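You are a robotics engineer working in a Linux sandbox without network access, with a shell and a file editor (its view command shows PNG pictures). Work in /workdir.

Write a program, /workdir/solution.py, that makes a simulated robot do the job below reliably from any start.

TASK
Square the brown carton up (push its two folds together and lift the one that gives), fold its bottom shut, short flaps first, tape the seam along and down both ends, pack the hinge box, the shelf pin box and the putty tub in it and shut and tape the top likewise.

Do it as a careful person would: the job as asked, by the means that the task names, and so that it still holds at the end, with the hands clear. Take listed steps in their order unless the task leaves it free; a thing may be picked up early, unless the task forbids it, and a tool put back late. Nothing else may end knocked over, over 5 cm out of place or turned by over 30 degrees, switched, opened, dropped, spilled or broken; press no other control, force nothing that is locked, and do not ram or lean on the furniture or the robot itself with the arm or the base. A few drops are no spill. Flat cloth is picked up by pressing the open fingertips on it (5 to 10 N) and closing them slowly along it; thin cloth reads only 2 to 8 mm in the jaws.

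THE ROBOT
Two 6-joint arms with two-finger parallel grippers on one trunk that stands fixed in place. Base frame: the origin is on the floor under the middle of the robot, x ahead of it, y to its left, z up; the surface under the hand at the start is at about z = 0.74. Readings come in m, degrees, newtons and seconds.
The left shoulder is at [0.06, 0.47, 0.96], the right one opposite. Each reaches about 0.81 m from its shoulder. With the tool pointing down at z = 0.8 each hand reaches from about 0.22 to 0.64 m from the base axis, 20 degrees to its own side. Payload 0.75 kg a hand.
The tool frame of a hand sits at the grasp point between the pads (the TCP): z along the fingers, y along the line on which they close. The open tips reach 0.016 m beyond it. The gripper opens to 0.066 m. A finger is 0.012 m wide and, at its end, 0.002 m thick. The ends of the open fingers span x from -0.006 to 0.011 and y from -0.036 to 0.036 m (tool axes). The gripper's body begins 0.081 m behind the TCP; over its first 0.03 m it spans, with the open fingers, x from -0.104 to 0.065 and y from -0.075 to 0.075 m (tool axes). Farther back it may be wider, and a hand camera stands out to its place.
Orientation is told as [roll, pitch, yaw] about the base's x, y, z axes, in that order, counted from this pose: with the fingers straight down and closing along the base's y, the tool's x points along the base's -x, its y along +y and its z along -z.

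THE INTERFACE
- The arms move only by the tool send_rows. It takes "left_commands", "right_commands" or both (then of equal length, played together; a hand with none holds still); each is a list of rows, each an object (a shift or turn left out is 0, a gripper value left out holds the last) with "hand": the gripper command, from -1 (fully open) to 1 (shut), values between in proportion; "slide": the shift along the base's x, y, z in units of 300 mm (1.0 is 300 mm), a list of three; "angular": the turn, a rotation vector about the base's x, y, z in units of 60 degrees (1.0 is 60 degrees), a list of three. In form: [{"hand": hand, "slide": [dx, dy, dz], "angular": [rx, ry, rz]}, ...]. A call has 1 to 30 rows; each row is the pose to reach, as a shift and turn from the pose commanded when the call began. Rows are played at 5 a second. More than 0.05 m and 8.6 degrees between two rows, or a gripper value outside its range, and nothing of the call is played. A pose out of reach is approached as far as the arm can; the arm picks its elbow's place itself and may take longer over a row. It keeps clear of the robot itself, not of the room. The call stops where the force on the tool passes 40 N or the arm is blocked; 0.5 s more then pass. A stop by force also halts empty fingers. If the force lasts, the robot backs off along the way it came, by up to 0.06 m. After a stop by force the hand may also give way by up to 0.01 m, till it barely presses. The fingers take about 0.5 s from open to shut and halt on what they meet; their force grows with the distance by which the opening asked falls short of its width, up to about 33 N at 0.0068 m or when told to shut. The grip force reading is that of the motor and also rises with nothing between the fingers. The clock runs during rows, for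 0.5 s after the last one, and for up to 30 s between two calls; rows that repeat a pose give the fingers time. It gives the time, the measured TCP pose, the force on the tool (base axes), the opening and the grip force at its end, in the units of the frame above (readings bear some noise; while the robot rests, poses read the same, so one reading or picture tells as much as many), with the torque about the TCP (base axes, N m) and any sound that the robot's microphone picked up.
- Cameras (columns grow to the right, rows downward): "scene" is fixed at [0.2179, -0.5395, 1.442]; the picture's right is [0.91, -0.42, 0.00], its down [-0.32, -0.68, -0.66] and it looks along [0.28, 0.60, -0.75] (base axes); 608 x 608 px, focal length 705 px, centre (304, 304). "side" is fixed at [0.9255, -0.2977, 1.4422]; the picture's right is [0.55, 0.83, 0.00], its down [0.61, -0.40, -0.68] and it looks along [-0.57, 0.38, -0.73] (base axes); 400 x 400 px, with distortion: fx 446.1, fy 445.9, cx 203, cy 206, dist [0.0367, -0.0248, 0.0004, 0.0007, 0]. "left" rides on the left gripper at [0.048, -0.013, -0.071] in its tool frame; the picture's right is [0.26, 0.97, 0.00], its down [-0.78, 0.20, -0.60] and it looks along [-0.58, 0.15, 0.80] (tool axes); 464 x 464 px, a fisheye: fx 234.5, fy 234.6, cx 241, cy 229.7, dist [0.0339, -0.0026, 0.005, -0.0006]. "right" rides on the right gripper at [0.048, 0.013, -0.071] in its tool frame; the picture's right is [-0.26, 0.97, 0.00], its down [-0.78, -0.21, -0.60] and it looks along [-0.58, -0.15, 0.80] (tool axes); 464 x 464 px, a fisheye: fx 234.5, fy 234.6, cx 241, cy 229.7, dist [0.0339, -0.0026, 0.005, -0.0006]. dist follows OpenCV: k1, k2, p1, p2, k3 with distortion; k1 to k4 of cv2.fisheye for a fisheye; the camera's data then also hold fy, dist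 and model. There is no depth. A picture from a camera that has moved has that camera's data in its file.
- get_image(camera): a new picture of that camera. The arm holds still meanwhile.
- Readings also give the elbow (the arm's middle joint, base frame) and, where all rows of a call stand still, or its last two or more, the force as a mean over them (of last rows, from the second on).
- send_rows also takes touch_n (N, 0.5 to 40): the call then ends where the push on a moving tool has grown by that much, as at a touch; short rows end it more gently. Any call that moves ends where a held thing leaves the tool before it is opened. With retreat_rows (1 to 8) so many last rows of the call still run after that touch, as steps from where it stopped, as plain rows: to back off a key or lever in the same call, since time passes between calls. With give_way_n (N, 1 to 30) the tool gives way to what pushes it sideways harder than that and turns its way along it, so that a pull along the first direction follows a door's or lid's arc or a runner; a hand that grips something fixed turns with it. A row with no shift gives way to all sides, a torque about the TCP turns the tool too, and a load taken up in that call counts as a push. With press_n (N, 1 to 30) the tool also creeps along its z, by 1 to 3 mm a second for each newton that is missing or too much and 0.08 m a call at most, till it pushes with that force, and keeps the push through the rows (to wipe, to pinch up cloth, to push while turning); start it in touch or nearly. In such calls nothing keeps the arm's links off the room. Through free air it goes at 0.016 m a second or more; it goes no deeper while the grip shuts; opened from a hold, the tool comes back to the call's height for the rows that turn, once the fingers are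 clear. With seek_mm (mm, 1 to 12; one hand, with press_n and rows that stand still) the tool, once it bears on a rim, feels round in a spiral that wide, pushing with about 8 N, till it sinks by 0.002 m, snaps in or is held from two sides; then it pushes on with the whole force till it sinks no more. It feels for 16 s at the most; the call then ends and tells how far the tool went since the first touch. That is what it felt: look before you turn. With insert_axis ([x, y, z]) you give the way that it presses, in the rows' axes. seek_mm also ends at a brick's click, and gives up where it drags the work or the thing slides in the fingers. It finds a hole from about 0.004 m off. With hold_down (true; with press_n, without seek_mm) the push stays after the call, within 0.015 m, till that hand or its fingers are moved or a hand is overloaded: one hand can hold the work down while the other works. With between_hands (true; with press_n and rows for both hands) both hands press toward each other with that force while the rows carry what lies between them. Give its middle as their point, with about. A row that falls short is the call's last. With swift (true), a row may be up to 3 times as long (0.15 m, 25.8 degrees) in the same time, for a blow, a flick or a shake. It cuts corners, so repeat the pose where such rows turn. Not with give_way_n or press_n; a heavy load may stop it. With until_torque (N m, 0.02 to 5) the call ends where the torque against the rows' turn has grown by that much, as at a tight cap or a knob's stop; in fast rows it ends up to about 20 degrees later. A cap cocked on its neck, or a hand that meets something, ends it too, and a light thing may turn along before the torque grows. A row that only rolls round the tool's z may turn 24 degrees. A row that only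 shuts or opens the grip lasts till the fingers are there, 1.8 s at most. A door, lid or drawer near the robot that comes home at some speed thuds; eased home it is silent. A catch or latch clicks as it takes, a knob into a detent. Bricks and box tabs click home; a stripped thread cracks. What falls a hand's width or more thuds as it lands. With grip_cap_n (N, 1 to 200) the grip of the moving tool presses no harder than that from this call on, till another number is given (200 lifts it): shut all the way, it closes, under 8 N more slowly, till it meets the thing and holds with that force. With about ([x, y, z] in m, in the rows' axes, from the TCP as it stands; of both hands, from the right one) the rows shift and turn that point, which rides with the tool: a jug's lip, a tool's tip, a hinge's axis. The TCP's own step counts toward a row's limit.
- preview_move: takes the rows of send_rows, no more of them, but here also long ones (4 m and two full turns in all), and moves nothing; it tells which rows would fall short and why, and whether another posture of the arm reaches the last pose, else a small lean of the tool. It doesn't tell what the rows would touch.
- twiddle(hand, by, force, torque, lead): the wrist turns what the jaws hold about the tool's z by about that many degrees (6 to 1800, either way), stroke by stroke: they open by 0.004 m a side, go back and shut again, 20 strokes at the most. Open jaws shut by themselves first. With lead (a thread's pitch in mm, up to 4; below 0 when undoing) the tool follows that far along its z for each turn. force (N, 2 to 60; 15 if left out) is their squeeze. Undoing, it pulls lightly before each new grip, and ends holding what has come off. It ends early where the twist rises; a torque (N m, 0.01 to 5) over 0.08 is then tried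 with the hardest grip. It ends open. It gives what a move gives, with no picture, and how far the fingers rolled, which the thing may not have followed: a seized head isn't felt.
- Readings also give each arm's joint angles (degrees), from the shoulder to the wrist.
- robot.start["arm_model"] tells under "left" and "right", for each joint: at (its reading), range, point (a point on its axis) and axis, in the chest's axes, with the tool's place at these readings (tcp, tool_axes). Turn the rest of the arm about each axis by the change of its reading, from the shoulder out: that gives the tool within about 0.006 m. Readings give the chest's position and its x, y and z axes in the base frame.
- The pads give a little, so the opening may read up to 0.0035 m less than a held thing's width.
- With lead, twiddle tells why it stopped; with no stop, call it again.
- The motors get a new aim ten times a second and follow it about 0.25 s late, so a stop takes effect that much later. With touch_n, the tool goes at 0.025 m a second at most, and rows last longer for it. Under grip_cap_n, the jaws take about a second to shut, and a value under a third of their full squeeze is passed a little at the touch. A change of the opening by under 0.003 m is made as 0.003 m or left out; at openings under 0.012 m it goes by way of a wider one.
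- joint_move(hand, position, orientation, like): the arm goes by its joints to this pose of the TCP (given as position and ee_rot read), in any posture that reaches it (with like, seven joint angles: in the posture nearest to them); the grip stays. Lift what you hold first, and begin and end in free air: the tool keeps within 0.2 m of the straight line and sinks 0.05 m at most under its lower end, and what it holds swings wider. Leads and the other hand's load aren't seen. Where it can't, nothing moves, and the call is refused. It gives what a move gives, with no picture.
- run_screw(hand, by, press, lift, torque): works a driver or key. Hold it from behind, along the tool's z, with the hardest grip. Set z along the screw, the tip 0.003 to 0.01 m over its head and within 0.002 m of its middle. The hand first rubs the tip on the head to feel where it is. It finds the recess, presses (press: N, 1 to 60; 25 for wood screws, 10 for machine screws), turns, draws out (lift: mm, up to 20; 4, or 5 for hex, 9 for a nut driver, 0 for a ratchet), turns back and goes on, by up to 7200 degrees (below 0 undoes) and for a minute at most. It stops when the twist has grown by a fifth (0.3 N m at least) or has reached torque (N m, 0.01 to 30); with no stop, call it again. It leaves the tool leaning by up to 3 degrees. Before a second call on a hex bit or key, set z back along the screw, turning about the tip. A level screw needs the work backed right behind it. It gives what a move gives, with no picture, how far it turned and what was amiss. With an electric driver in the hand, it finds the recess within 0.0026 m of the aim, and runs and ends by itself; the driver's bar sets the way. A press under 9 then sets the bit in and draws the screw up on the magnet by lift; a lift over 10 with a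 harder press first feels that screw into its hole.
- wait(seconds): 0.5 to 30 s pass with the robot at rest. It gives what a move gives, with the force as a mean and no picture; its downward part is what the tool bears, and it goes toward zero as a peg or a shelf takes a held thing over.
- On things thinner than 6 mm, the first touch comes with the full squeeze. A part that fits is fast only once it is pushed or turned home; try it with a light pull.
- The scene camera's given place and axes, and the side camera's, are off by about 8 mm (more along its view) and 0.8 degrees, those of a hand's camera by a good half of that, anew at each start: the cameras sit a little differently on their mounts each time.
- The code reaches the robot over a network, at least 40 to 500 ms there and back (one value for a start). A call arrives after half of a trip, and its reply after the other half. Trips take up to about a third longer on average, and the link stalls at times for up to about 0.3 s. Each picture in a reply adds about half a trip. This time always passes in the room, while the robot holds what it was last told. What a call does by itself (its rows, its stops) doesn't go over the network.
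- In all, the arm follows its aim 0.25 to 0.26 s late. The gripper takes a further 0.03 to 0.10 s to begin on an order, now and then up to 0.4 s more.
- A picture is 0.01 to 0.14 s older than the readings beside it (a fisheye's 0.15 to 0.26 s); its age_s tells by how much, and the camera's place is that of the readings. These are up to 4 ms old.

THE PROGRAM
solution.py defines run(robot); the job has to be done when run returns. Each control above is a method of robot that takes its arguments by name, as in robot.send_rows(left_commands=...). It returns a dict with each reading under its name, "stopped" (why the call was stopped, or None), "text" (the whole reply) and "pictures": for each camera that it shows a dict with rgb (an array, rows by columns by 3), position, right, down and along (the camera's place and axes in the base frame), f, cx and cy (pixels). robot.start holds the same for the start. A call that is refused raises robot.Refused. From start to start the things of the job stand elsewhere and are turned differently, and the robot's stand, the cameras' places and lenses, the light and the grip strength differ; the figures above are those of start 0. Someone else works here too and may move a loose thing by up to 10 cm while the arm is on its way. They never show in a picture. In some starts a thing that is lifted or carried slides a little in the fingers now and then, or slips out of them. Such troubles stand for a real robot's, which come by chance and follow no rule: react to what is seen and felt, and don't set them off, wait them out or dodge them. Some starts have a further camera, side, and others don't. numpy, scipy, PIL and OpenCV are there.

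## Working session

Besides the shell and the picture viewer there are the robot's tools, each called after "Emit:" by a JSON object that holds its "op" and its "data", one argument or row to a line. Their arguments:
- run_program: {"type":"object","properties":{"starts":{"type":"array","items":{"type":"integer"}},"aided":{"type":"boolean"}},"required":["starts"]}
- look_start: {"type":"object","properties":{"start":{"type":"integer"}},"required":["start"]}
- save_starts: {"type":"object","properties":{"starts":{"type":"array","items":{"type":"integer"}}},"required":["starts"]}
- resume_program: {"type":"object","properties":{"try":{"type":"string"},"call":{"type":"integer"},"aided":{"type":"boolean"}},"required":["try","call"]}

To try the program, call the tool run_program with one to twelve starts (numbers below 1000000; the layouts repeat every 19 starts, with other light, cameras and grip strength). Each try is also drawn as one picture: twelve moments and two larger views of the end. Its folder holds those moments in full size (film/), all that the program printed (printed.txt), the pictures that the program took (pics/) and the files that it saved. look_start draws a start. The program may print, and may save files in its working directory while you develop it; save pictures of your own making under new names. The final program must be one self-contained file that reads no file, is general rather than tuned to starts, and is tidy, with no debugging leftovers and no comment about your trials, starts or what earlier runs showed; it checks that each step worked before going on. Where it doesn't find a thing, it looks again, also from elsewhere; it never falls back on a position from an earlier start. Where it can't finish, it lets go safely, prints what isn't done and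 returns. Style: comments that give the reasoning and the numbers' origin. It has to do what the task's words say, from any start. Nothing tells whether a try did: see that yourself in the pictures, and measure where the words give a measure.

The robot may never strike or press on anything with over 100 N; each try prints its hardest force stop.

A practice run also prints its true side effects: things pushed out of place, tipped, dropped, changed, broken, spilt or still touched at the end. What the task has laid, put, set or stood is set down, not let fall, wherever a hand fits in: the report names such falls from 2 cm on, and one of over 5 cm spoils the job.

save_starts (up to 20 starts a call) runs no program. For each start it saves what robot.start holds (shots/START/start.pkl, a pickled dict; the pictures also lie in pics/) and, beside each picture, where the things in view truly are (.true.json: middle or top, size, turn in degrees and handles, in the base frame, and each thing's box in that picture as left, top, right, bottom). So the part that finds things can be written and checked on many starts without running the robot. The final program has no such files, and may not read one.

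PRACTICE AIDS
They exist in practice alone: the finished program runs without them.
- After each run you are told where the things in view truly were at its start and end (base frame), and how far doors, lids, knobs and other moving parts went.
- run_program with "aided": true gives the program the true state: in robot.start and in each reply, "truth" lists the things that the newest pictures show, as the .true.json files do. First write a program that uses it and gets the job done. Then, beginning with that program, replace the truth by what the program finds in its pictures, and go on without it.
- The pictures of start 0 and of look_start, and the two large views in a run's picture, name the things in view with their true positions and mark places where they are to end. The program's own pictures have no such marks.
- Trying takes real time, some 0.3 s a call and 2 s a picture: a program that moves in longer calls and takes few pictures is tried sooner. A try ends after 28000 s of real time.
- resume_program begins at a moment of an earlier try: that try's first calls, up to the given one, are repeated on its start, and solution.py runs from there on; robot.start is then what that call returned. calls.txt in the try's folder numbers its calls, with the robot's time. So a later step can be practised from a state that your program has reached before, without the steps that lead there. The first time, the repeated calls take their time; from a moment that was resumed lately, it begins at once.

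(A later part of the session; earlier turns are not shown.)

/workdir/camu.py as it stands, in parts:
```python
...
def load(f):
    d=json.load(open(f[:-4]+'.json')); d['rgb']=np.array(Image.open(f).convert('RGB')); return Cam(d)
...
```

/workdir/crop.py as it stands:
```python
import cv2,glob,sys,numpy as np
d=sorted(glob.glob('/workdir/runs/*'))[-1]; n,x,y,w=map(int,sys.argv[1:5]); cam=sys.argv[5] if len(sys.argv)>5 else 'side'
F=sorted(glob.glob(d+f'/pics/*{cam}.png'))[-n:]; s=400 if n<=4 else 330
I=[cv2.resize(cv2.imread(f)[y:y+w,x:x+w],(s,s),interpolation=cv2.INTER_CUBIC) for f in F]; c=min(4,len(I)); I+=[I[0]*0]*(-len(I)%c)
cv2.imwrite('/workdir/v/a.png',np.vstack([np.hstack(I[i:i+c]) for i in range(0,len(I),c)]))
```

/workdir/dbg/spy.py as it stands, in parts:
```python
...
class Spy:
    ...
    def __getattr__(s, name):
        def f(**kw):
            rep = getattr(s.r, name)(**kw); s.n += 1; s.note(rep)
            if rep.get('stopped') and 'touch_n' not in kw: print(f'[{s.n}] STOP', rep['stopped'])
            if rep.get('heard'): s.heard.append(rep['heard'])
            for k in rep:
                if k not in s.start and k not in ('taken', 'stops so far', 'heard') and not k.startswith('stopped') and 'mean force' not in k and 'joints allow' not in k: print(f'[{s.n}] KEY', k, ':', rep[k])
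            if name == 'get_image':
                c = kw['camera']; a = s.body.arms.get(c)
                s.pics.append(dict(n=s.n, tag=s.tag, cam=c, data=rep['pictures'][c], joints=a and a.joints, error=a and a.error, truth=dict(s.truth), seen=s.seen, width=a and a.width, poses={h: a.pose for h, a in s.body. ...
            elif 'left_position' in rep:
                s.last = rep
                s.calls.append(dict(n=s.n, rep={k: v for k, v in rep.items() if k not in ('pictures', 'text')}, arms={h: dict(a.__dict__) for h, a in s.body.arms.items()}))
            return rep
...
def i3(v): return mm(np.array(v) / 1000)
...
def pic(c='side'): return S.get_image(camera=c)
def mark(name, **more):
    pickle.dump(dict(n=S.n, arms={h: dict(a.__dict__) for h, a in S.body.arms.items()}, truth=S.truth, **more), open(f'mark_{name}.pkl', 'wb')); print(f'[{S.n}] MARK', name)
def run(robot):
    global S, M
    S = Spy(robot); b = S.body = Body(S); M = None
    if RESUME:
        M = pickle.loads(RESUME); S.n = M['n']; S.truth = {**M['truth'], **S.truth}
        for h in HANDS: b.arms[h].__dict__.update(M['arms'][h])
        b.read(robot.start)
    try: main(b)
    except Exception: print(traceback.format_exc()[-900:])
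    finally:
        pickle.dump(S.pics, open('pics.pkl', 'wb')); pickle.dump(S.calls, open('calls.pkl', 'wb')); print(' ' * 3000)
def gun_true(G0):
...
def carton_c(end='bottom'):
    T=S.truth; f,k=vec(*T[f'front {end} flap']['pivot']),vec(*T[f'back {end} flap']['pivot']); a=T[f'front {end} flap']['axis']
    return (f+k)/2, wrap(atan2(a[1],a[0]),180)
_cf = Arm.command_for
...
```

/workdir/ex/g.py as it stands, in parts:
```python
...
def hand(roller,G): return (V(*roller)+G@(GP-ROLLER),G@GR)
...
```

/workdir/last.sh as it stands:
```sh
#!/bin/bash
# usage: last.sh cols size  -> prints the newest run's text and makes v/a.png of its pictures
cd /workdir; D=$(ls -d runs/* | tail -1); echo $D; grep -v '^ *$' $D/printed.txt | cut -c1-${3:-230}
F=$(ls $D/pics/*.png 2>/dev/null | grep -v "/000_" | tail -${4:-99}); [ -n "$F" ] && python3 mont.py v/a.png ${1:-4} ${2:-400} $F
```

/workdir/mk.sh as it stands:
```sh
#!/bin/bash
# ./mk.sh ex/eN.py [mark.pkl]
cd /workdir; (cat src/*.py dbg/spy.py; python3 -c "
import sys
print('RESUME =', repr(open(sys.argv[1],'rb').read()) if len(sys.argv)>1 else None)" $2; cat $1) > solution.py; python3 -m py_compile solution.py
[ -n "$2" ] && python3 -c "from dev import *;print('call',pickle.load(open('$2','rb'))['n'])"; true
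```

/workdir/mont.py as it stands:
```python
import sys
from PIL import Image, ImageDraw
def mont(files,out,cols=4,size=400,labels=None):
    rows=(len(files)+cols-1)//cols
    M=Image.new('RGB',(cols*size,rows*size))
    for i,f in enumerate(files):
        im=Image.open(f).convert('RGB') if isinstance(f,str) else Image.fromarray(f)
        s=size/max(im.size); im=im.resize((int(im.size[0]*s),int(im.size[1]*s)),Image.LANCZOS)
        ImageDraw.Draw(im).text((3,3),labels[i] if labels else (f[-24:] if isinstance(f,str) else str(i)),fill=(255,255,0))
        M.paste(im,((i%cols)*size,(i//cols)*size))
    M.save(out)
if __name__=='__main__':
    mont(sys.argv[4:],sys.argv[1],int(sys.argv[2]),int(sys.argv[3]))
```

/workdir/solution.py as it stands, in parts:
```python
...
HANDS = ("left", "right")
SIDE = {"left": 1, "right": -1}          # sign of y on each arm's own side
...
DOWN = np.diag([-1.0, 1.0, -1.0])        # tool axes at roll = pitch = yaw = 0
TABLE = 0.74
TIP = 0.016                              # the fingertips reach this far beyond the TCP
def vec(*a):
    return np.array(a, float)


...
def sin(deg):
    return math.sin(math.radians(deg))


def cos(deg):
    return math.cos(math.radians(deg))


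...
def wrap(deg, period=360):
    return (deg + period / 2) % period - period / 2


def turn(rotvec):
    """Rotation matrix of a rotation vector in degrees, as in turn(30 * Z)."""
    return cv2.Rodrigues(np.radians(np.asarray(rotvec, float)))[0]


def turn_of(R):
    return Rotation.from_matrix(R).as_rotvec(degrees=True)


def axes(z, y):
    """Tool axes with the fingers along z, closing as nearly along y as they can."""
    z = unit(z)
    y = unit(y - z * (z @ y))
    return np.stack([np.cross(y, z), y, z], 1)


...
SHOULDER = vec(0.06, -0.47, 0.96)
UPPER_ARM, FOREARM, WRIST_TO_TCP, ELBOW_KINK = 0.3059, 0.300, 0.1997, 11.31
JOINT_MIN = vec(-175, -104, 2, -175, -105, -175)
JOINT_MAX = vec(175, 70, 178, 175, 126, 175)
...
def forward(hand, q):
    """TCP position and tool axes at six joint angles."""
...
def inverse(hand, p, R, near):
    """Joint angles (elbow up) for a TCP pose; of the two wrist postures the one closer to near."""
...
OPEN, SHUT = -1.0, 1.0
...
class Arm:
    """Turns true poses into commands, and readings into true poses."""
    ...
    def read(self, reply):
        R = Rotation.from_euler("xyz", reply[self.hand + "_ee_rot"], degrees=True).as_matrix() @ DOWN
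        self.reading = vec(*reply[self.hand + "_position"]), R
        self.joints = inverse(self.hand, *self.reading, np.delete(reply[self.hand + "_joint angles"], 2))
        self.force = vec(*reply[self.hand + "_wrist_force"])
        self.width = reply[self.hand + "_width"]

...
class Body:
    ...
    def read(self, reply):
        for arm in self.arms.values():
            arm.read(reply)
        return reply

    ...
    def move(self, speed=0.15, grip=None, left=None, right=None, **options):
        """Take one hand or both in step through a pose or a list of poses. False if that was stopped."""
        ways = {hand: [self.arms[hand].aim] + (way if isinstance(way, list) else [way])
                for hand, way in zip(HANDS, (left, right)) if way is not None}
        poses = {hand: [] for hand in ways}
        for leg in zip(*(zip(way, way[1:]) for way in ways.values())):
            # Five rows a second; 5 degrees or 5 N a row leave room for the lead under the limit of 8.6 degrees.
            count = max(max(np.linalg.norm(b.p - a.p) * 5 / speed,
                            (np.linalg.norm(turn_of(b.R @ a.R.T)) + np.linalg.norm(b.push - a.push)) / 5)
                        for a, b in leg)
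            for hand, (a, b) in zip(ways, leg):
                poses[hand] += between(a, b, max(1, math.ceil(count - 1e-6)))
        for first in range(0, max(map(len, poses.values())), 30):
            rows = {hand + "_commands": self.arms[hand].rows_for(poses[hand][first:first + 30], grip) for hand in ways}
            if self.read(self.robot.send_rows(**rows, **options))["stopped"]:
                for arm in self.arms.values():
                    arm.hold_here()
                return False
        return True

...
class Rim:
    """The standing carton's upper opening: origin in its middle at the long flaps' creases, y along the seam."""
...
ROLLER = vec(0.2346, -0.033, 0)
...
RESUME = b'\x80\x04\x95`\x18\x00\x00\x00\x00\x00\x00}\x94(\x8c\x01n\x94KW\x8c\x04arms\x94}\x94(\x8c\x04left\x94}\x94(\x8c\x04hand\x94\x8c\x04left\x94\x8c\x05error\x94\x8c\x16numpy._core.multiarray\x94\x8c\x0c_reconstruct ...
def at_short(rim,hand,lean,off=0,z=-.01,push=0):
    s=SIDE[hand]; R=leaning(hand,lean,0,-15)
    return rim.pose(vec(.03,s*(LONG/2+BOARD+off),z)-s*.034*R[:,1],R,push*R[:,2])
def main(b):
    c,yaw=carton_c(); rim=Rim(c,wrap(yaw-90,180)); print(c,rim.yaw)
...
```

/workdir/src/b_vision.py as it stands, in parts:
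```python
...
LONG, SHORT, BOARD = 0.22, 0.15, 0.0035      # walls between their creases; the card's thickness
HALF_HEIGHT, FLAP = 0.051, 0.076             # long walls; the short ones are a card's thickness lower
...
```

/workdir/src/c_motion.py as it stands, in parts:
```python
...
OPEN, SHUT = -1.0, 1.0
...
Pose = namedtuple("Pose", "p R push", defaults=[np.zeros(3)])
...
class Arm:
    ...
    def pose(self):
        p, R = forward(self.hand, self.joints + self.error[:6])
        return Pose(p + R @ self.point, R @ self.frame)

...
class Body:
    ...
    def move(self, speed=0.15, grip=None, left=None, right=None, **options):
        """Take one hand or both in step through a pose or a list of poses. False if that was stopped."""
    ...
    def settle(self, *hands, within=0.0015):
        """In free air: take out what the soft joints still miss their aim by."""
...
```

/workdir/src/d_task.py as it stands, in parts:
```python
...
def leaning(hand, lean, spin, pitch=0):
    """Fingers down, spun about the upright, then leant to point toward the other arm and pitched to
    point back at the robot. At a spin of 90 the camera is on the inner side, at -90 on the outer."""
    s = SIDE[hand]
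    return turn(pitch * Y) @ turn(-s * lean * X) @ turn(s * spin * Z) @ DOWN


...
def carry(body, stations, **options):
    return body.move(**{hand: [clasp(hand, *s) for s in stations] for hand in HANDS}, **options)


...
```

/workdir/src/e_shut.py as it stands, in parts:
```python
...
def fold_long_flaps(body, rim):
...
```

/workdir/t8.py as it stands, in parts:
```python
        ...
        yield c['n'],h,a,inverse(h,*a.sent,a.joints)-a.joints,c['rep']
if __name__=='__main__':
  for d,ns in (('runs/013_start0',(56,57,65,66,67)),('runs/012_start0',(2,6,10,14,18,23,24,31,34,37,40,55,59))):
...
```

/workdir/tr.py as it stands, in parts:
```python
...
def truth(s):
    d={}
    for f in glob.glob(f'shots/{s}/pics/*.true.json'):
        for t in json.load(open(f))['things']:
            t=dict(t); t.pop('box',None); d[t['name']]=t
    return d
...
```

```bash
cd /workdir; cat > dry.py <<'E'
"""kinematic dry run of solution.py: python3 dry.py [-v]"""
import sys,pickle,copy
from scipy.spatial import cKDTree
exec(compile(open('/workdir/solution.py').read(),'solution.py','exec'))
DRY=True
def box(lo,hi,d=.008):
    g=[np.linspace(a,b,max(2,int((b-a)/d)+2)) for a,b in zip(lo,hi)]
    P=np.stack(np.meshgrid(*g,indexing='ij'),-1); m=np.ones(P.shape[:3],bool); m[1:-1,1:-1,1:-1]=0; return P[m]
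BODY={'rail':box((-.025,-.075,.095),(.025,.075,.125)),'bracket':np.r_[box((-.10,-.025,.105),(-.06,.025,.15)),box((-.12,-.025,.125),(-.03,.025,.155))],'cam':box((.025,-.025,.09),(.065,.025,.115)),'wrist':box((-.035,-.035,.125),(.035,.035,.24),.014)}
def cloud(a,w):
    p,R=forward(a.hand,a.goal+a.error[:6]); out=dict(BODY)
    out['finger']=np.array([(x,s*y,h) for h in np.arange(0,.091,.0075) for s in (1,-1) for x in np.linspace(max(-.002-.385*h,-.032),min(.009+.25*h,.03),4) for y in (w/2+.087*h,w/2+min(.003+.385*h,.025))])
    out={k:p+(v*(1,1,-1)+TIP*Z)@R.T for k,v in out.items()}
    q=a.goal; e=(SHOULDER+UPPER_ARM*(turn(q[0]*Z)@turn((q[1]+ELBOW_KINK-90)*Y))[:,0])*(1,-SIDE[a.hand],1); wr=p-WRIST_TO_TCP*R[:,2]
    F=axes(e-wr,Z+.01*X); out['fore']=wr+box((-.03,-.03,0),(.03,.03,.33),.02)@F.T
    if np.linalg.norm(a.point)>.1:
        G=R@a.frame; r=p+R@a.point; t=np.linspace(0,6.28,30)
        g=np.r_[box((-.06,-.011,-.015),(.06,.011,.015)),box((.222,-.045,-.027),(.247,-.005,.027)),*[np.c_[.129+.055*np.cos(t),.027+.055*np.sin(t),0*t+z] for z in (-.027,0,.027)]]
        out['gun']=r+(g-ROLLER)@G.T
    return out
def carton_cloud(rim,short=0,long=0,low=None):
    P=[box((-.0785,-.1135,TABLE-rim.middle[2]),(.0785,.1135,0),.005)]; P[0]=P[0][(abs(P[0][:,0])>.078)|(abs(P[0][:,1])>.113)]
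    for s in (1,-1):
        for r in np.linspace(0,.076,14):
            P+=[np.array([(s*(.077-r*sin(long)),y,r*cos(long)) for y in np.linspace(-.107,.107,40)]),np.array([(x,s*(.112-r*sin(short)),r*cos(short)-.0035) for x in np.linspace(-.072,.072,28)])]
    return rim.middle+np.concatenate(P)@rim.R.T
WORLD={}
def world(name,*a,**k):
    if not a: WORLD.pop(name,0)
    else: WORLD[name]=cKDTree(carton_cloud(*a,**k) if name=='carton' else box(*a))
world('goods',(.22,.27,.74),(.56,.46,.795))
log={}; W={'left':.066,'right':.066}; last={}
def note(k,v,lim):
    if v<lim: log[k]=min(log.get(k,9e9),v)
def check(a,pose):
    q0=a.goal; out=_cf(a,pose); q=a.goal; h=a.hand[0].upper()
    qc=inverse(a.hand,*out,q)
    note(h+' elbow',min(q[2],qc[2]),42); note(h+' q6',abs(q[4]),10); note(h+' -step',-np.abs(q-q0).max()*(not fake.jumping),-22)
    for i,m in enumerate(np.minimum(q-JOINT_MIN,JOINT_MAX-q)):
        if i!=2: note(f'{h} lim{(1,2,4,5,6,7)[i]}',m,9)
    fake.clouds[a.hand].append(copy.copy(a))
    return out
Arm.command_for=check
class Fake:
    Refused=RuntimeError; jumping=False
    def __init__(s): s.start=pickle.load(open('shots/0/start.pkl','rb')); s.clouds={h:[] for h in HANDS}; s.t=0; s.start['truth']=None
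    def reply(s,arms=None):
        r={'stopped':None}
        for h in HANDS:
            q=arms[h]['goal'] if arms else S.body.arms[h].goal; p,R=forward(h,q)
            r.update({h+'_position':p,h+'_ee_rot':Rotation.from_matrix(R@DOWN).as_euler('xyz',degrees=True),h+'_joint angles':np.insert(q,2,0),h+'_wrist_force':[0,0,0],h+'_width':W[h]})
        return r
    def scan(s):
        n=max(map(len,s.clouds.values())); s.t+=n/5+.7
        for i in sorted({*range(0,n,2),n-1}):
            C={h:cloud(s.clouds[h][i] if len(s.clouds[h])>i else S.body.arms[h],W[h]) for h in HANDS}
            T=cKDTree(np.concatenate(list(C['right'].values())))
            for k,P in C['left'].items(): note('hands:'+k,T.query(P,distance_upper_bound=.03)[0].min()*1000,22)
            for h in HANDS:
                if not s.clouds[h]: continue
                for k,P in C[h].items():
                    t=h[0].upper()+k+'/'
                    if k!='finger': note(t+'table',(P[:,2].min()-TABLE)*1000,12)
                    note(t+'plate',np.maximum(P[:,0]-.17,P[:,2]-.83).min()*1000,12)
                    note(t+'placard',np.maximum(.61+(P[:,2]-.74)*.3-P[:,0],np.maximum(abs(P[:,1])-.26,P[:,2]-1.02)).min()*1000,12)
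                    for w,T in WORLD.items():
                        if k!='finger': note(t+w,T.query(P,distance_upper_bound=.02)[0].min()*1000,9)
        if log or '-v' in sys.argv:
            f=sys._getframe(); names=[]
            while f:
                if f.f_code.co_filename=='solution.py' and f.f_code.co_name not in ('f','move','run','<module>','settle','jump','grip'): names.append(f'{f.f_code.co_name}:{f.f_lineno}')
                f=f.f_back
            print(f'<{S.n+1}>',' '.join(names[:2]),', '.join(f'{k} {v:.0f}' for k,v in log.items()),*([h[0].upper()+i3(a.goal) for h,a in S.body.arms.items() if s.clouds[h]] if '-v' in sys.argv else []))
        log.clear(); s.clouds={h:[] for h in HANDS}
    def send_rows(s,**k):
        for h in HANDS:
            rows=k.get(h+'_commands',[]); prev=(np.zeros(3),np.eye(3))
            for r in rows:
                now=(vec(*r['slide'])*.3,turn(vec(*r['angular'])*60))
                note(h+' -rowmm',-np.linalg.norm(now[0]-prev[0])*1000,-47); note(h+' -rowdeg',-np.linalg.norm(turn_of(now[1]@prev[1].T)),-8.2); prev=now
                if 'hand' in r: W[h]=float(np.clip(.03-.04*r['hand'],0,.066))
        s.scan(); return s.reply()
    def joint_move(s,**k): log.pop(k['hand'][0].upper()+' -step',0); s.scan(); s.t+=3; return s.reply()
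    def wait(s,seconds): s.t+=seconds; return s.reply()
    def get_image(s,camera): return {'pictures':s.start['pictures']}
fake=Fake()
if RESUME: fake.start.update(fake.reply(pickle.loads(RESUME)['arms']))
st=gt=mark=pic=lambda *a,**k:None
if __name__=='__main__':
    import os; os.chdir('/tmp'); run(fake); print('time',round(fake.t),'calls',S.n)
E
python3 - <<'E'
s=open('/workdir/dbg/spy.py').read()
s=s.replace("print(' ' * 3000)","print(' ' * 3000 * (not DRY))")
s+='''DRY = False
def world(*a, **k): pass
def true_rim(rim, end='bottom'):
    if DRY: return rim
    c, yaw = carton_c(end); return Rim(c, rim.yaw + wrap(yaw - 90 - rim.yaw, 180))
'''
s=s.replace("print(f'[{s.n}] KEY', k, ':', rep[k])","print(f'[{s.n}] KEY', k[:28], ':', str(rep[k])[:90]); assert 'reach' not in k or not STRICT")
s+="STRICT = True\n"
open('/workdir/dbg/spy.py','w').write(s)
E
cat ex/f6.py ex/f7.py | head -60; grep -v '^ *$' runs/024_start0/printed.txt | cut -c1-200;  grep -v '^ *$' runs/019_start0/printed.txt | cut -c1-200; grep -v '^ *$' runs/020_start0/printed.txt | cut -c1-200
```

```text
def main(b):
    t=S.truth['brown carton']; stand_bottom_up(b,t['centre'][:2],t['yaw']-90,.015); pic()
    b.move(**{h:[Pose(vec(.38,.015+SIDE[h]*.17,1.0),leaning(h,50,-90)),Pose(vec(.38,.015+SIDE[h]*.15,1.06),leaning(h,20,-90))] for h in HANDS}); pic('left'); pic('right'); mark('up')
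    for t in S.truth.values():
        if 'bottom' in t['name']: print([v for k,v in t.items() if k in('name','centre','pivot','now','axis')])
def main(b):
    half = LONG / 2 + BOARD
    def cl(hand, middle, yaw, half_width, slope, squeeze=0):
        frame = turn(yaw * Z)
        R = frame @ turn(SIDE[hand] * slope * X) @ leaning(hand, 90, -90)
        inward = -SIDE[hand] * frame @ Y
        return Pose(middle - (half_width + 0.0055 * abs(sin(slope))) * inward - 0.0035 * R[:, 0], R, squeeze * inward)
    def go(ss,**o): b.move(**{h:[cl(h,*s) for s in ss] for h in HANDS},**o)
    first=True
    for slope,g in ((40,-.4),(20,-.4),(20,1),(8,-.4),(0,-.4),(60,-.4)):
        t=S.truth['brown carton']; c=t['centre'][:2]; yaw=t['yaw']-90
        at = vec(*c, .865)
        if first: b.move(**{h: Pose(at + vec(0, SIDE[h] * 0.17, 0.12), leaning(h, 35, 0)) for h in HANDS}); first=False
        go([(at, yaw, half + 0.02, slope)],grip=g)
        go([(at, yaw, half, slope, f) for f in (0, 3, 6)], speed=0.04)
        go([(at+.015*Z,yaw,half,slope,6)],speed=.03); st((slope,g))
        go([(at,yaw,half,slope,6),(at,yaw,half+.02,slope,0)],speed=.03)
[77] clasp L(393 180 848)e(1 0 -1)F(-3 10 3) R(390 -46 848)e(2 1 -0)F(-4 -11 4) W=90 carton(392 65 742) y89.0 t0
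[79] high L(350 130 928)e(-0 1 1)F(4 5 -4) R(349 -97 924)e(-1 2 -3)F(4 -4 -6) W=89 carton(351 15 820) y89.0 t1
[80] turned L(350 128 907)e(0 -0 0)F(-2 9 2) R(352 -99 908)e(2 -0 1)F(-2 -10 2) W=89 carton(461 13 905) y90.0 t90
[82] down L(352 128 869)e(2 -1 2)F(-4 13 9) R(353 -99 871)e(3 -1 4)F(-3 -12 8) W=89 carton(462 12 866) y90.0 t90
[83] free L(351 166 877)e(1 -2 -0)F(3 -2 -6) R(352 -138 876)e(2 0 -1)F(3 2 -5) W=89 carton(462 12 866) y90.0 t90
[87] MARK up
['brown carton left bottom flap', [0.386, -0.099, 0.951], [-1.0, 0.01, 0.0], [0.386, -0.099, 0.913], -0.0]
['brown carton front bottom flap', [0.462, 0.012, 0.955], [0.01, -1.0, 0.0], [0.462, 0.012, 0.917], 0.1]
['brown carton back bottom flap', [0.309, 0.013, 0.955], [-0.01, 1.0, 0.0], [0.309, 0.013, 0.917], 0.0]
['brown carton right bottom flap', [0.385, 0.125, 0.951], [1.0, -0.01, 0.0], [0.385, 0.125, 0.913], 0.0]
[40]  L(375 242 873)e(0 -5 2)F(5 -1 -1) R(374 -67 744)e(-2 1 2)F(-3 -4 2) W=62 carton(383 50 744) y90.0 t1
[44] (115, 20) L(376 105 880)e(1 -3 3)F(-1 1 7) W=115 carton(383 47 742) y90.0 t0
rest 66.5 66.5 W=66 carton(383 48 742) y90.0 t0
[52] (125, 5) L(372 65 871)e(-3 -4 0)F(-2 2 4) W=125 carton(383 50 742) y90.0 t0
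rest 78.1 78.1 W=78 carton(384 50 742) y90.0 t0
[60] (125, 20) L(370 65 872)e(-5 -5 1)F(-4 1 6) W=125 carton(384 54 742) y90.0 t0
rest 79.5 79.5 W=80 carton(386 58 742) y89.0 t0
[68] (133, 5) L(371 61 854)e(-4 -2 -3)F(-6 5 4) W=135 carton(388 65 742) y89.0 t0
rest 91.9 91.9 W=92 carton(390 66 742) y89.0 t0
[72]  L(374 260 948)e(-1 0 0)F(-0 0 -4) R(373 -255 876)e(-2 -0 3)F(1 0 -1) W=92 carton(390 66 742) y89.0 t0
[73] MARK b
[ 0.376 -0.017  0.121]
[34] popped L(370 124 869)e(-6 -7 1)F(-4 5 -1) R(358 -171 742)e(-18 17 -1)F(-0 7 3) W=2 carton(350 -34 742) y88.0 t0
[35] STOP stopped in row 4 (right hand): the force on the tool passed its limit at 60 N (the readings are from after the stop); the commanded pose is now the measured one
[39] bent L(379 78 855)e(-1 -3 3)F(-4 5 0) R(378 -254 903)e(-2 -0 6)F(3 2 -2) W=2 carton(359 39 742) y90.0 t0
[41] square L(385 240 920)e(5 -5 8)F(5 -2 -0) R(378 -254 904)e(-2 -0 7)F(2 0 -2) W=2 carton(359 39 742) y90.0 t0
[41] MARK sq
[44] clasp L(366 138 831)e(-5 -15 9)F(-3 0 2) R(364 -62 830)e(-7 13 9)F(-2 -2 2) W=2 carton(359 39 742) y90.0 t0
[45] high L(373 98 931)e(-7 -15 9)F(-4 2 2) R(371 -101 928)e(-9 12 5)F(0 0 2) W=2 carton(359 39 742) y90.0 t0
[46] KEY left hand out of reach, approached as far as the arm can : row 6 (row 6: joint 6 at its end (1 is at the shoulder); short by 0.003 m and 4.0 degrees)
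[46] KEY right hand out of reach, approached as far as the arm can : row 6 (row 6: joint 6 at its end (1 is at the shoulder); short by 0.003 m and 5.0 degrees)
[46] turned L(373 98 930)e(-4 -16 11)F(-2 0 2) R(371 -102 925)e(-5 11 6)F(-0 0 -0) W=2 carton(359 39 742) y90.0 t0
[47] KEY left hand out of reach, approached as far as the arm can : row 2 (row 2: joint 6 at its end (1 is at the shoulder); short by 0.009 m and 1.0 degrees)
[47] KEY right hand out of reach, approached as far as the arm can : row 2 (row 2: joint 6 at its end (1 is at the shoulder); short by 0.01 m and 1.0 degrees)
[47] down L(374 97 925)e(-2 -17 46)F(-4 2 2) R(373 -100 925)e(-3 13 46)F(-4 -1 2) W=2 carton(359 39 742) y90.0 t0
[48] free L(386 148 934)e(10 -5 45)F(5 -2 -5) R(383 -152 930)e(7 1 41)F(4 1 -4) W=2 carton(359 39 742) y90.0 t0
[49] MARK up
```

```bash
cd /workdir; cat > ex/f13.py <<'E'
def stand(body,c,yaw,rim):
    half = LONG / 2 + BOARD
    at = vec(*c, TABLE + BOARD + SHORT / 2 + 0.03)+turn(yaw*Z)@(.022*X)
    there = rim.middle+rim.R@vec(-.03,0,.022-HALF_HEIGHT)
    body.move(**{h: Pose(at + vec(0, SIDE[h] * 0.16, 0.10), leaning(h, 35, 0)) for h in HANDS}, grip=-0.4)
    carry(body, [(at + 0.05 * Z, yaw, half + 0.03, 0), (at, yaw, half + 0.015, 0)])
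    body.settle(*HANDS)
    carry(body, [(at, yaw, half, 0, f) for f in (0, 4, 8)], speed=0.04)
    carry(body, [(at + 0.03 * Z, yaw, half, 0, 8), (vec(.36,at[1],.94), 0, half, 0, 8)], speed=0.1)
    carry(body, [(vec(.36,0,.93), 0, half, -90, 8),(there+.03*Z,rim.yaw,half,-90,8)]); st('turned')
    carry(body, [(there, rim.yaw, half, -90, f) for f in (8,4,0)]+[(there + 0.01 * Z, rim.yaw, half + 0.025, -90)], speed=0.04)
    st('free')
def at_short(rim,hand,lean,off=0,z=-.01,push=0):
    s=SIDE[hand]; R=leaning(hand,lean,0,-15)
    return rim.pose(vec(.03,s*(LONG/2+BOARD+off),z)-s*.034*R[:,1],R,push*R[:,2])
def corner(rim,hand,d,y,z,w,down=0,rho=55):
    s=SIDE[hand]; R=turn(rho*Y)@leaning(hand,50,90)
    u=R[:,1]*np.sign(R[2,1])
    return rim.pose(vec(d-SHORT/2,s*y,z)+w/2*u,R,-down*Z)
def main(b):
    rim=Rim(vec(.36,-.03,.917),40)
    t=S.truth['brown carton']; stand(b,t['centre'][:2],t['yaw']-90,rim)
    rim=true_rim(rim); print(rim.middle,rim.yaw); world('carton',rim)
    def go(As,**o): return b.move(**{h:[at_short(rim,h,*a) for a in As] for h in HANDS},**o)
    go([(60,.04)],grip=OPEN); b.settle(*HANDS); mark('up',rim=rim)
    world('carton',rim,90)
    go([(60,.03)]+[(l,0,-.01,4) for l in (60,45,30,15,0)]+[(0,.018,-.03,4)],speed=.04); S.wait(seconds=5); st('deep')
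    go([(10,.018,.03),(40,.04,.03)]); st('rest',()); mark('short',rim=rim)
    rim=true_rim(rim)
    def co(As,**o): return b.move(**{h:[corner(rim,h,*a) for a in As] for h in HANDS},**o)
    co([(.03,.15,.025,.066)]); b.settle(*HANDS)
    co([(.03,.08,.025,.066),(.03,.08,0,.066,6)],speed=.05); st('pressed'); pic()
    for w in (.055,.044,.033,.022,.012):
        co([(.04,.08,0,w,6)],grip=(.03-w)/.04); st((w,b.left.width))
    pic(); S.wait(seconds=5)
    co([(.04,.08,0,.05,3)],grip=-.5); co([(.04,.15,.005,.05)],speed=.05); st('out'); pic(); mark('caught',rim=rim)
    rim=true_rim(rim); world('carton',rim,90,30)
    b.move(**{h:a.aim._replace(p=a.aim.p+.1*Z) for h,a in b.arms.items()})
    fold_long_flaps(b,rim); st('roof'); mark('roof',rim=rim)
E
./mk.sh ex/f13.py runs/019_start0/mark_b.pkl; python3 dry.py -v
```

```text
call 73
<74> stand:698 main:715  L(19 8 107 40 58 2) R(35 18 92 36 53 19)
<75> carry:530 stand:699 Lrail/goods 2 L(10 45 114 99 85 -68) R(28 47 106 118 76 -67)
<76> carry:530 stand:701 Lrail/goods 3 L(12 45 113 101 84 -67) R(30 48 105 120 75 -66)
<77> carry:530 stand:702 Lrail/goods 2 L(14 24 130 103 82 -63) R(34 29 118 121 71 -62)
<78> carry:530 stand:703 L lim7 -3, L lim5 -2, L -step -177 L(76 26 137 28 -76 -6) R(18 52 74 78 106 -128)
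<79> carry:530 stand:704 Lcam/plate -3 L(79 29 141 30 -83 -4) R(16 56 70 77 108 -128)
[ 0.36  -0.03   0.917] 40
<80> go:717 main:718 Lcam/plate 7 L(71 1 136 63 -31 31) R(20 44 64 60 90 -38)
<81> go:717 main:720 hands:rail 18 L(64 31 76 166 -78 -71) R(45 30 78 -1 56 6)
<83> go:717 main:721  L(70 -0 116 137 -38 -45) R(25 33 67 44 80 -27)
<84> co:723 main:724 L lim5 -3, L -step -355, R elbow 12, R lim6 -13, R lim2 3 L(59 -1 137 -49 -33 -81) R(22 59 34 56 134 124)
<85> co:723 main:725 R elbow 37, R lim6 -7 L(57 13 123 -51 -35 -81) R(29 54 49 54 123 119)
<86> co:723 main:727 R elbow 40, R lim6 1 L(55 13 124 -53 -36 -80) R(29 59 40 56 125 123)
<87> co:723 main:727 R elbow 38, R lim6 1 L(54 14 124 -53 -37 -81) R(29 60 38 57 125 123)
<88> co:723 main:727 R elbow 35, R lim2 8, R lim6 0 L(54 15 124 -52 -38 -82) R(29 62 36 57 126 124)
<89> co:723 main:727 R elbow 33, R lim2 7, R lim6 -0 L(53 15 124 -52 -39 -83) R(29 63 33 58 126 125)
<90> co:723 main:727 R elbow 30, R lim2 5, R lim6 -1 L(53 16 125 -52 -40 -84) R(29 65 31 58 127 126)
<92> co:723 main:729 R elbow 39, R lim6 1 L(55 14 124 -53 -37 -81) R(29 59 39 56 125 123)
<93> co:723 main:729 R elbow 18, R lim6 -11, R lim2 1 L(56 3 139 -47 -39 -87) R(23 69 18 61 137 131)
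<94> main:731 R elbow 12, R lim2 -0, R lim6 -16 L(56 -12 130 -81 -28 -48) R(23 63 12 75 142 149)
<95> fold_long_flaps:579 main:732 L lim7 -6, L -step -356, R elbow 12, R lim2 8, R lim6 -14 L(30 23 98 -72 -65 152) R(34 -4 134 112 61 -40)
<96> fold_long_flaps:579 main:732  L(30 38 99 -67 -72 131) R(35 20 139 125 77 -72)
<97> fold_long_flaps:581 main:732 Lcam/carton 1, Rrail/carton 2 L(47 23 92 -141 -35 160) R(36 19 103 64 59 41)
<98> fold_long_flaps:581 main:732 L lim7 -4, L lim5 -5, L -step -357, Lcam/carton 1, Rrail/carton 1, hands:finger 7, Rbracket/carton 8, Rwrist/carton 9 L(56 26 82 176 -44 -170) R(37 29 87 53 75 69)
<100> fold_long_flaps:584 main:732 L lim5 -3, L lim7 -3, L -step -356, hands:finger 11, Lcam/carton 2, Rrail/carton 2, Rbracket/carton 8, Rwrist/carton 7 L(38 25 100 -91 -43 126) R(36 13 122 92 52 -6)
<101> fold_long_flaps:585 main:732  L(34 22 96 -100 -47 136) R(35 3 126 88 52 1)

time 89 calls 101
```

```bash
cd /workdir
cat > ex/f13.py <<'E'
def at_short(rim,hand,lean,off=0,z=-.01,push=0):
    s=SIDE[hand]; R=leaning(hand,lean,0,-15)
    return rim.pose(vec(.02,s*(LONG/2+BOARD+off),z)-s*.034*R[:,1],R,push*R[:,2])
def corner(rim,hand,d,y,z,w,down=0):
    s=SIDE[hand]; R=leaning(hand,50,35*s)
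    return rim.pose(vec(s*(SHORT/2-d),s*y,z)-s*(w/2+.002)*R[:,1]-.0035*R[:,0],R,-down*Z)
def tip(rim,hand,x,z,fx=0,fz=0,lean=35):
    s=SIDE[hand]; R=leaning(hand,lean,0,-12)
    return rim.pose(vec(s*x,s*.01,z)-.0035*R[:,0],R,vec(s*fx,0,-fz))
def wall(rim,hand,off=0,z=-.03,push=0):
    s=SIDE[hand]; R=leaning(hand,35-15*s,90)
    return rim.pose(vec(0,s*(LONG/2+BOARD+off),z)-.009*R[:,0],R,-s*push*Y)
def main(b):
    rim=true_rim(Rim(vec(.385,.013,.917),0)); world('carton',rim)
    def go(f,As,**o): return b.move(**{h:[f(rim,h,*a) for a in As] for h in HANDS},**o)
    go(tip,[(.04,.1),(.05,.06)],grip=SHUT); b.settle(*HANDS)
    go(tip,[(.07,.06,2),(.09,.058,5,1)],speed=.04); st('20'); go(tip,[(.105,.054,4,2)],speed=.04); S.wait(seconds=3); st('35'); pic()
    go(tip,[(.06,.06),(.06,.095),(.115,.095)]); st('rest',()); rim=true_rim(rim)
    go(tip,[(.12,.06),(.083,.06,-6)],speed=.04); S.wait(seconds=5); st('in'); go(tip,[(.12,.06),(.12,.1)]); st('rest',()); rim=true_rim(rim)
    go(at_short,[(40,.06,.08),(60,.045)],grip=OPEN); b.settle(*HANDS); mark('up',rim=rim)
    world('carton',rim,90)
    go(at_short,[(60,.03)]+[(l,0,-.01,4) for l in (60,45,30,15,0)],speed=.04); S.wait(seconds=3); st('deep')
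    go(at_short,[(10,.018,.03),(40,.06,.03)]); st('rest',()); mark('short',rim=rim)
    rim=true_rim(rim)
    go(corner,[(.015,.16,.05,.066)]); b.settle(*HANDS)
    go(corner,[(.015,.085,.025,.066),(.02,.085,0,.066,2),(.02,.085,-.003,.066,10),(.04,.085,-.003,.066,10)],speed=.05); st('pressed'); pic()
    for w in (.055,.044,.033,.022,.012):
        go(corner,[(.04,.085,-.003,w,10)],grip=(.03-w)/.04); st((w,b.left.width))
    pic(); S.wait(seconds=4)
    go(corner,[(.04,.09,0,.05,3)],grip=-.5); go(corner,[(.04,.16,.02,.05)],speed=.05); st('out'); pic(); mark('caught',rim=rim)
    rim=true_rim(rim); world('carton',rim,90,90)
    go(tip,[(.07,.09,0,0,45),(.065,.06,0,0,45)],grip=SHUT); b.settle(*HANDS)
    go(tip,[(.0785-.055*sin(a)+.004*cos(a),.055*cos(a)+.003,-5*cos(a),5*sin(a),45) for a in range(30,91,10)],speed=.04); S.wait(seconds=4); st('shut')
    go(tip,[(.04,.04,0,0,45),(.06,.08,0,0,45)]); st('roof',()); mark('roof',rim=rim); rim=true_rim(rim); world('carton',rim,90,50)
    go(wall,[(.025,.08),(.015,)],grip=OPEN); b.settle(*HANDS); go(wall,[(0,),(0,-.03,5)],speed=.04)
    r0=rim
    b.move(.08,**{h:[wall(Rim(r0.middle+k*(vec(.36,-.03,.917)-r0.middle),r0.yaw+k*(40-r0.yaw)),h,0,-.03,5) for k in np.linspace(0,1,9)] for h in HANDS}); rim=Rim(vec(.36,-.03,.917),40)
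    go(wall,[(0,),(.015,),(.015,.06)],speed=.05); st('swivel'); rim=true_rim(rim); print(rim.middle,rim.yaw); pic(); mark('swivel',rim=rim)
E
./mk.sh ex/f13.py runs/024_start0/mark_up.pkl; python3 dry.py
```

```text
call 87
<97> go:708 main:715 Lcam/carton 6, Rcam/carton 6, hands:rail 9
<116> main:730 L lim7 -2, L -step -354
[ 0.36  -0.03   0.917] 40

time 79 calls 117
```

```bash
cd /workdir; sed -i 's/s=SIDE\[hand\]; R=leaning(hand,35-15\*s,90)/s=SIDE[hand]; R=leaning(hand,37-13*s,-90*s)/; s/,z)-.009\*R\[:,0\],R,-s\*push\*Y)/,z)-(.0035-.0055*s)*R[:,0],R,-s*push*Y)/' ex/f13.py; sed -i 's/(l,0,-.01,4) for l in (60,45,30,15,0)/(l,0,-.01,4) for l in (60,45,30,15,5)/; s/rim.pose(vec(.02,s\*(LONG/rim.pose(vec(.025,s*(LONG/' ex/f13.py; ./mk.sh ex/f13.py runs/024_start0/mark_up.pkl; python3 dry.py -v | tail -12
```

```text
call 87
<108> go:708 main:723  L(30 23 96 60 49 30) R(40 11 113 67 38 -42)
<109> go:708 main:723  L(21 16 102 59 55 26) R(31 3 120 65 45 -45)
<110> go:708 main:725  L(39 24 82 42 42 13) R(53 11 102 38 28 22)
<111> go:708 main:726  L(43 23 96 53 30 1) R(49 20 100 52 26 5)
<113> go:708 main:727  L(39 23 81 40 43 16) R(53 10 99 35 31 26)
<114> go:708 main:728  L(36 16 103 26 47 -67) R(29 19 115 73 43 65)
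<115> go:708 main:728  L(38 18 101 26 47 -65) R(31 20 113 74 42 67)
<116> main:730  L(64 13 108 -9 34 22) R(24 44 68 49 86 64)
<117> go:708 main:731  L(64 4 102 -7 49 19) R(22 40 59 49 96 73)
[ 0.36  -0.03   0.917] 40

time 79 calls 117
```

Emit:
{"op": "resume_program", "data": {
  "try": "024_start0",
  "call": 87,
  "aided": true
}}

```text
start 0: the program ran to its end; ended at 328 s after 12 calls; force stops 0; side effects: return carton left bottom is still touched; picture: runs/041_start0/film.png
truly, at the start (base frame, m): brown carton middle [0.38, -0.095, 0.742], turned 90.0 degrees; hinge box middle [0.45, 0.378, 0.77], turned -94.0 degrees; brown carton inside top [0.425, -0.095, 0.818], turned 90.0 degrees; shelf pin box middle [0.36, 0.38, 0.767], turned -86.0 degrees; putty tub middle [0.275, 0.381, 0.772], turned -91.0 degrees; brown carton front top flap middle [0.291, -0.095, 0.742], turned to 0.0 degrees (shut 90.0, open 0.0); brown carton back top flap middle [0.291, 0.055, 0.751], turned to 0.0 degrees (shut 90.0, open 0.0); brown carton left top flap middle [0.295, -0.13, 0.748], turned to 0.0 degrees (shut 90.0, open 0.0); brown carton back wall middle [0.38, 0.055, 0.751], turned to 178.0 degrees (shut 90.0, open 0.0); brown carton left wall middle [0.38, -0.13, 0.748], turned to 2.0 degrees (shut 90.0, open 0.0); returns board middle [0.365, 0.379, 0.746], turned -91.0 degrees; brown carton right top flap middle [0.295, 0.09, 0.744], turned to -0.0 degrees (shut 90.0, open 0.0); brown carton left bottom flap middle [0.465, -0.13, 0.748], turned to 0.0 degrees (shut 90.0, open 0.0); brown carton front bottom flap middle [0.469, -0.095, 0.742], turned to 0.0 degrees (shut 90.0, open 0.0); brown carton back bottom flap middle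 [0.469, 0.055, 0.751], turned to 0.0 degrees (shut 90.0, open 0.0); red tape gun middle [0.384, -0.331, 0.769], turned 11.0 degrees
truly, at the end (base frame, m): brown carton middle [0.422, -0.036, 0.866], turned 61.0 degrees; hinge box middle [0.45, 0.378, 0.77], turned -94.0 degrees; brown carton inside top [0.354, 0.001, 0.911], turned 61.0 degrees; shelf pin box middle [0.36, 0.38, 0.767], turned -86.0 degrees; putty tub middle [0.275, 0.381, 0.772], turned -91.0 degrees; brown carton left bottom flap middle [0.315, -0.078, 0.951], turned to -0.7 degrees (shut 90.0, open 0.0); brown carton right bottom flap middle [0.424, 0.118, 0.951], turned to -1.2 degrees (shut 90.0, open 0.0); brown carton left wall middle [0.315, -0.078, 0.866], turned to 71.3 degrees (shut 90.0, open 0.0); brown carton right wall middle [0.423, 0.118, 0.866], turned to 71.3 degrees (shut 90.0, open 0.0); brown carton front bottom flap middle [0.421, -0.036, 0.955], turned to 1.4 degrees (shut 90.0, open 0.0); brown carton back bottom flap middle [0.318, 0.075, 0.955], turned to 1.5 degrees (shut 90.0, open 0.0); brown carton right top flap middle [0.423, 0.118, 0.782], turned to -0.0 degrees (shut 90.0, open 0.0); brown carton left top flap middle [0.315, -0.078, 0.782], turned to 0.0 degrees (shut 90.0, open 0.0); brown carton back wall middle [0.317, 0.076, 0.866], turned to 108.7 degrees (shut 90.0, open 0.0); brown carton front top flap middle [0.422, -0.036, 0.778], turned to -0.4 degrees (shut 90.0, open 0.0); brown carton back top flap middle [0.317, 0.076, 0.778], turned to 0.7 degrees (shut 90.0, open 0.0)
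truly, parts that move: brown carton front top flap turns from 90 (shut) to 0 (open) degrees: 0 at the start, -0.8 to 2.4 on the way, -0.4 at the end; brown carton back top flap turns from 90 (shut) to 0 (open) degrees: 0 at the start, -1.2 to 0.7 on the way, 0.7 at the end; brown carton left top flap turns from 90 (shut) to 0 (open) degrees: 0 at the start, 0 to 0 on the way, 0 at the end; brown carton back wall turns from 90 (shut) to 0 (open) degrees: 178 at the start, 80.4 to 178 on the way, 108.7 at the end; brown carton left wall turns from 90 (shut) to 0 (open) degrees: 2 at the start, 2 to 99.6 on the way, 71.3 at the end; brown carton right top flap turns from 90 (shut) to 0 (open) degrees: -0 at the start, -0 to -0 on the way, -0 at the end; brown carton left bottom flap turns from 90 (shut) to 0 (open) degrees: 0 at the start, -1.5 to 0 on the way, -0.7 at the end; brown carton front bottom flap turns from 90 (shut) to 0 (open) degrees: 0 at the start, -4.2 to 4.7 on the way, 1.4 at the end
```

```bash
cd /workdir; ./last.sh 2 464 200 2; python3 crop.py 5 50 50 230
```

```text
runs/041_start0
[91] 20 L(490 32 974)e(11 8 -2)F(-9 6 -0) R(286 5 970)e(-13 4 -5)F(4 5 0) BB=-2 FB=-3 RB=-4 W=100 carton(436 -41 866) y51.0 t90
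[93] 35 L(498 27 974)e(4 4 2)F(-8 5 2) R(277 3 967)e(-7 1 -5)F(5 5 -1) BB=-2 FB=-4 RB=-6 FT=2 W=98 carton(435 -40 866) y46.0 t89
[95] rest  W=93 carton(433 -37 866) y47.0 t90
[96] LIMIT left (39 52 25 30 79 19) (40 59 11 31 86 19) (486 -24 994)
[97] in L(427 -29 975)e(-17 11 -3)F(-1 2 -1) R(324 50 971)e(15 -9 -7)F(2 10 -0) BB=4 FB=4 W=47 carton(411 -40 866) y61.0 t90
[98] LIMIT left (42 61 11 36 94 4) (42 61 11 36 93 4) (458 -52 978)
[98] rest  W=66 carton(408 -33 866) y55.0 t90
[99] LIMIT left (42 59 11 36 96 5) (40 58 11 37 96 5) (471 -35 1018)
[99] KEY right hand out of reach, app : row 10 (row 10: joint 6 at its end (1 is at the shoulder); short by 0.005 m and 1.0 degree
go
    def go(f,As,**o): return b.move(**{h:[f(rim,h,*a) for a in As] for h in HANDS},**o)
                             ~~~~~~^^^^^^^^^^^^^^^^^^^^^^^^^^^^^^^^^^^^^^^^^^^^^^^^^^^^
  File "solution.py", line 414, in move
    if self.read(self.robot.send_rows(**rows, **options))["stopped"]:
                 ~~~~~~~~~~~~~~~~~~~~^^^^^^^^^^^^^^^^^^^
  File "solution.py", line 630, in f
    if k not in s.start and k not in ('taken', 'stops so far', 'heard') and not k.startswith('stopped') and 'mean force' not in k and 'joints allow' not in k: print(f'[{s.n}] KEY', k[:28], ':', str(re
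                                                                                                                                                                                                        
AssertionError
```

View /workdir/v/a.png

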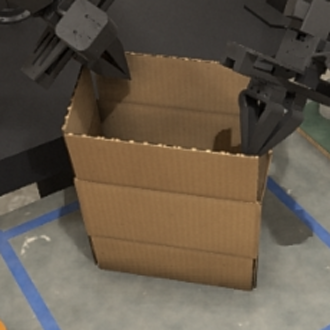

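```bash
cd /workdir
python3 - <<'E'
s=open('/workdir/ex/f13.py').read()
i=s.index("    go(tip,[(.04,.1)"); j=s.index("    go(at_short,[(40,.06,.08)")
s=s[:i]+s[j:]
open('/workdir/ex/f13.py','w').write(s)
s=open('/workdir/dbg/spy.py').read()
s=s.replace("except Exception: print(traceback.format_exc()[-900:])","except Exception as e: print('EXC', repr(e), [f'{f.name}:{f.lineno}' for f in traceback.extract_tb(e.__traceback__)][1:])")
open('/workdir/dbg/spy.py','w').write(s)
E
./mk.sh ex/f13.py runs/024_start0/mark_up.pkl; python3 dry.py
```

```text
call 87
[ 0.36  -0.03   0.917] 40

time 59 calls 109
```

Emit:
{"op": "resume_program", "data": {
  "try": "024_start0",
  "call": 87,
  "aided": true
}}

```text
start 0: the program ran to its end; ended at 379 s after 41 calls; force stops 1, the hardest at 49 N; side effects: none; picture: runs/042_start0/film.png
truly, at the start (base frame, m): brown carton middle [0.38, -0.095, 0.742], turned 90.0 degrees; hinge box middle [0.45, 0.378, 0.77], turned -94.0 degrees; brown carton inside top [0.425, -0.095, 0.818], turned 90.0 degrees; shelf pin box middle [0.36, 0.38, 0.767], turned -86.0 degrees; putty tub middle [0.275, 0.381, 0.772], turned -91.0 degrees; brown carton front top flap middle [0.291, -0.095, 0.742], turned to 0.0 degrees (shut 90.0, open 0.0); brown carton back top flap middle [0.291, 0.055, 0.751], turned to 0.0 degrees (shut 90.0, open 0.0); brown carton left top flap middle [0.295, -0.13, 0.748], turned to 0.0 degrees (shut 90.0, open 0.0); brown carton back wall middle [0.38, 0.055, 0.751], turned to 178.0 degrees (shut 90.0, open 0.0); brown carton left wall middle [0.38, -0.13, 0.748], turned to 2.0 degrees (shut 90.0, open 0.0); returns board middle [0.365, 0.379, 0.746], turned -91.0 degrees;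 brown carton right top flap middle [0.295, 0.09, 0.744], turned to -0.0 degrees (shut 90.0, open 0.0); brown carton left bottom flap middle [0.465, -0.13, 0.748], turned to 0.0 degrees (shut 90.0, open 0.0); brown carton front bottom flap middle [0.469, -0.095, 0.742], turned to 0.0 degrees (shut 90.0, open 0.0); brown carton back bottom flap middle [0.469, 0.055, 0.751], turned to 0.0 degrees (shut 90.0, open 0.0); red tape gun middle [0.384, -0.331, 0.769], turned 11.0 degrees
truly, at the end (base frame, m): brown carton middle [0.443, 0.034, 0.866], turned 132.0 degrees; hinge box middle [0.45, 0.378, 0.77], turned -94.0 degrees; brown carton inside top [0.386, -0.017, 0.911], turned 132.0 degrees; shelf pin box middle [0.36, 0.38, 0.767], turned -86.0 degrees; putty tub middle [0.275, 0.381, 0.772], turned -91.0 degrees; brown carton right bottom flap middle [0.33, 0.043, 0.933], turned to 58.2 degrees (shut 90.0, open 0.0); brown carton left bottom flap middle [0.437, -0.072, 0.932], turned to 61.0 degrees (shut 90.0, open 0.0); brown carton left wall middle [0.459, -0.098, 0.866], turned to 87.6 degrees (shut 90.0, open 0.0); brown carton right wall middle [0.309, 0.068, 0.866], turned to 87.6 degrees (shut 90.0, open 0.0); brown carton back bottom flap middle [0.325, -0.063, 0.955], turned to 0.9 degrees (shut 90.0, open 0.0); brown carton front bottom flap middle [0.443, 0.034, 0.955], turned to 1.1 degrees (shut 90.0, open 0.0); brown carton back wall middle [0.325, -0.064, 0.866], turned to 92.4 degrees (shut 90.0, open 0.0); brown carton left top flap middle [0.458, -0.098, 0.781], turned to 1.4 degrees (shut 90.0, open 0.0); brown carton right top flap middle [0.308, 0.069, 0.781], turned to -1.4 degrees (shut 90.0, open 0.0); brown carton back top flap middle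 [0.324, -0.065, 0.778], turned to -1.0 degrees (shut 90.0, open 0.0); brown carton front top flap middle [0.447, 0.037, 0.778], turned to -7.5 degrees (shut 90.0, open 0.0)
truly, parts that move: brown carton front top flap turns from 90 (shut) to 0 (open) degrees: 0 at the start, -21.7 to 4.8 on the way, -7.5 at the end; brown carton back top flap turns from 90 (shut) to 0 (open) degrees: 0 at the start, -1.2 to 2 on the way, -1 at the end; brown carton left top flap turns from 90 (shut) to 0 (open) degrees: 0 at the start, 0 to 1.8 on the way, 1.4 at the end; brown carton back wall turns from 90 (shut) to 0 (open) degrees: 178 at the start, 87.5 to 178 on the way, 92.4 at the end; brown carton left wall turns from 90 (shut) to 0 (open) degrees: 2 at the start, 2 to 92.5 on the way, 87.6 at the end; brown carton right top flap turns from 90 (shut) to 0 (open) degrees: -0 at the start, -2 to -0 on the way, -1.4 at the end; brown carton left bottom flap turns from 90 (shut) to 0 (open) degrees: 0 at the start, 0 to 107.4 on the way, 61 at the end; brown carton front bottom flap turns from 90 (shut) to 0 (open) degrees: 0 at the start, 0 to 13.3 on the way, 1.1 at the end
```

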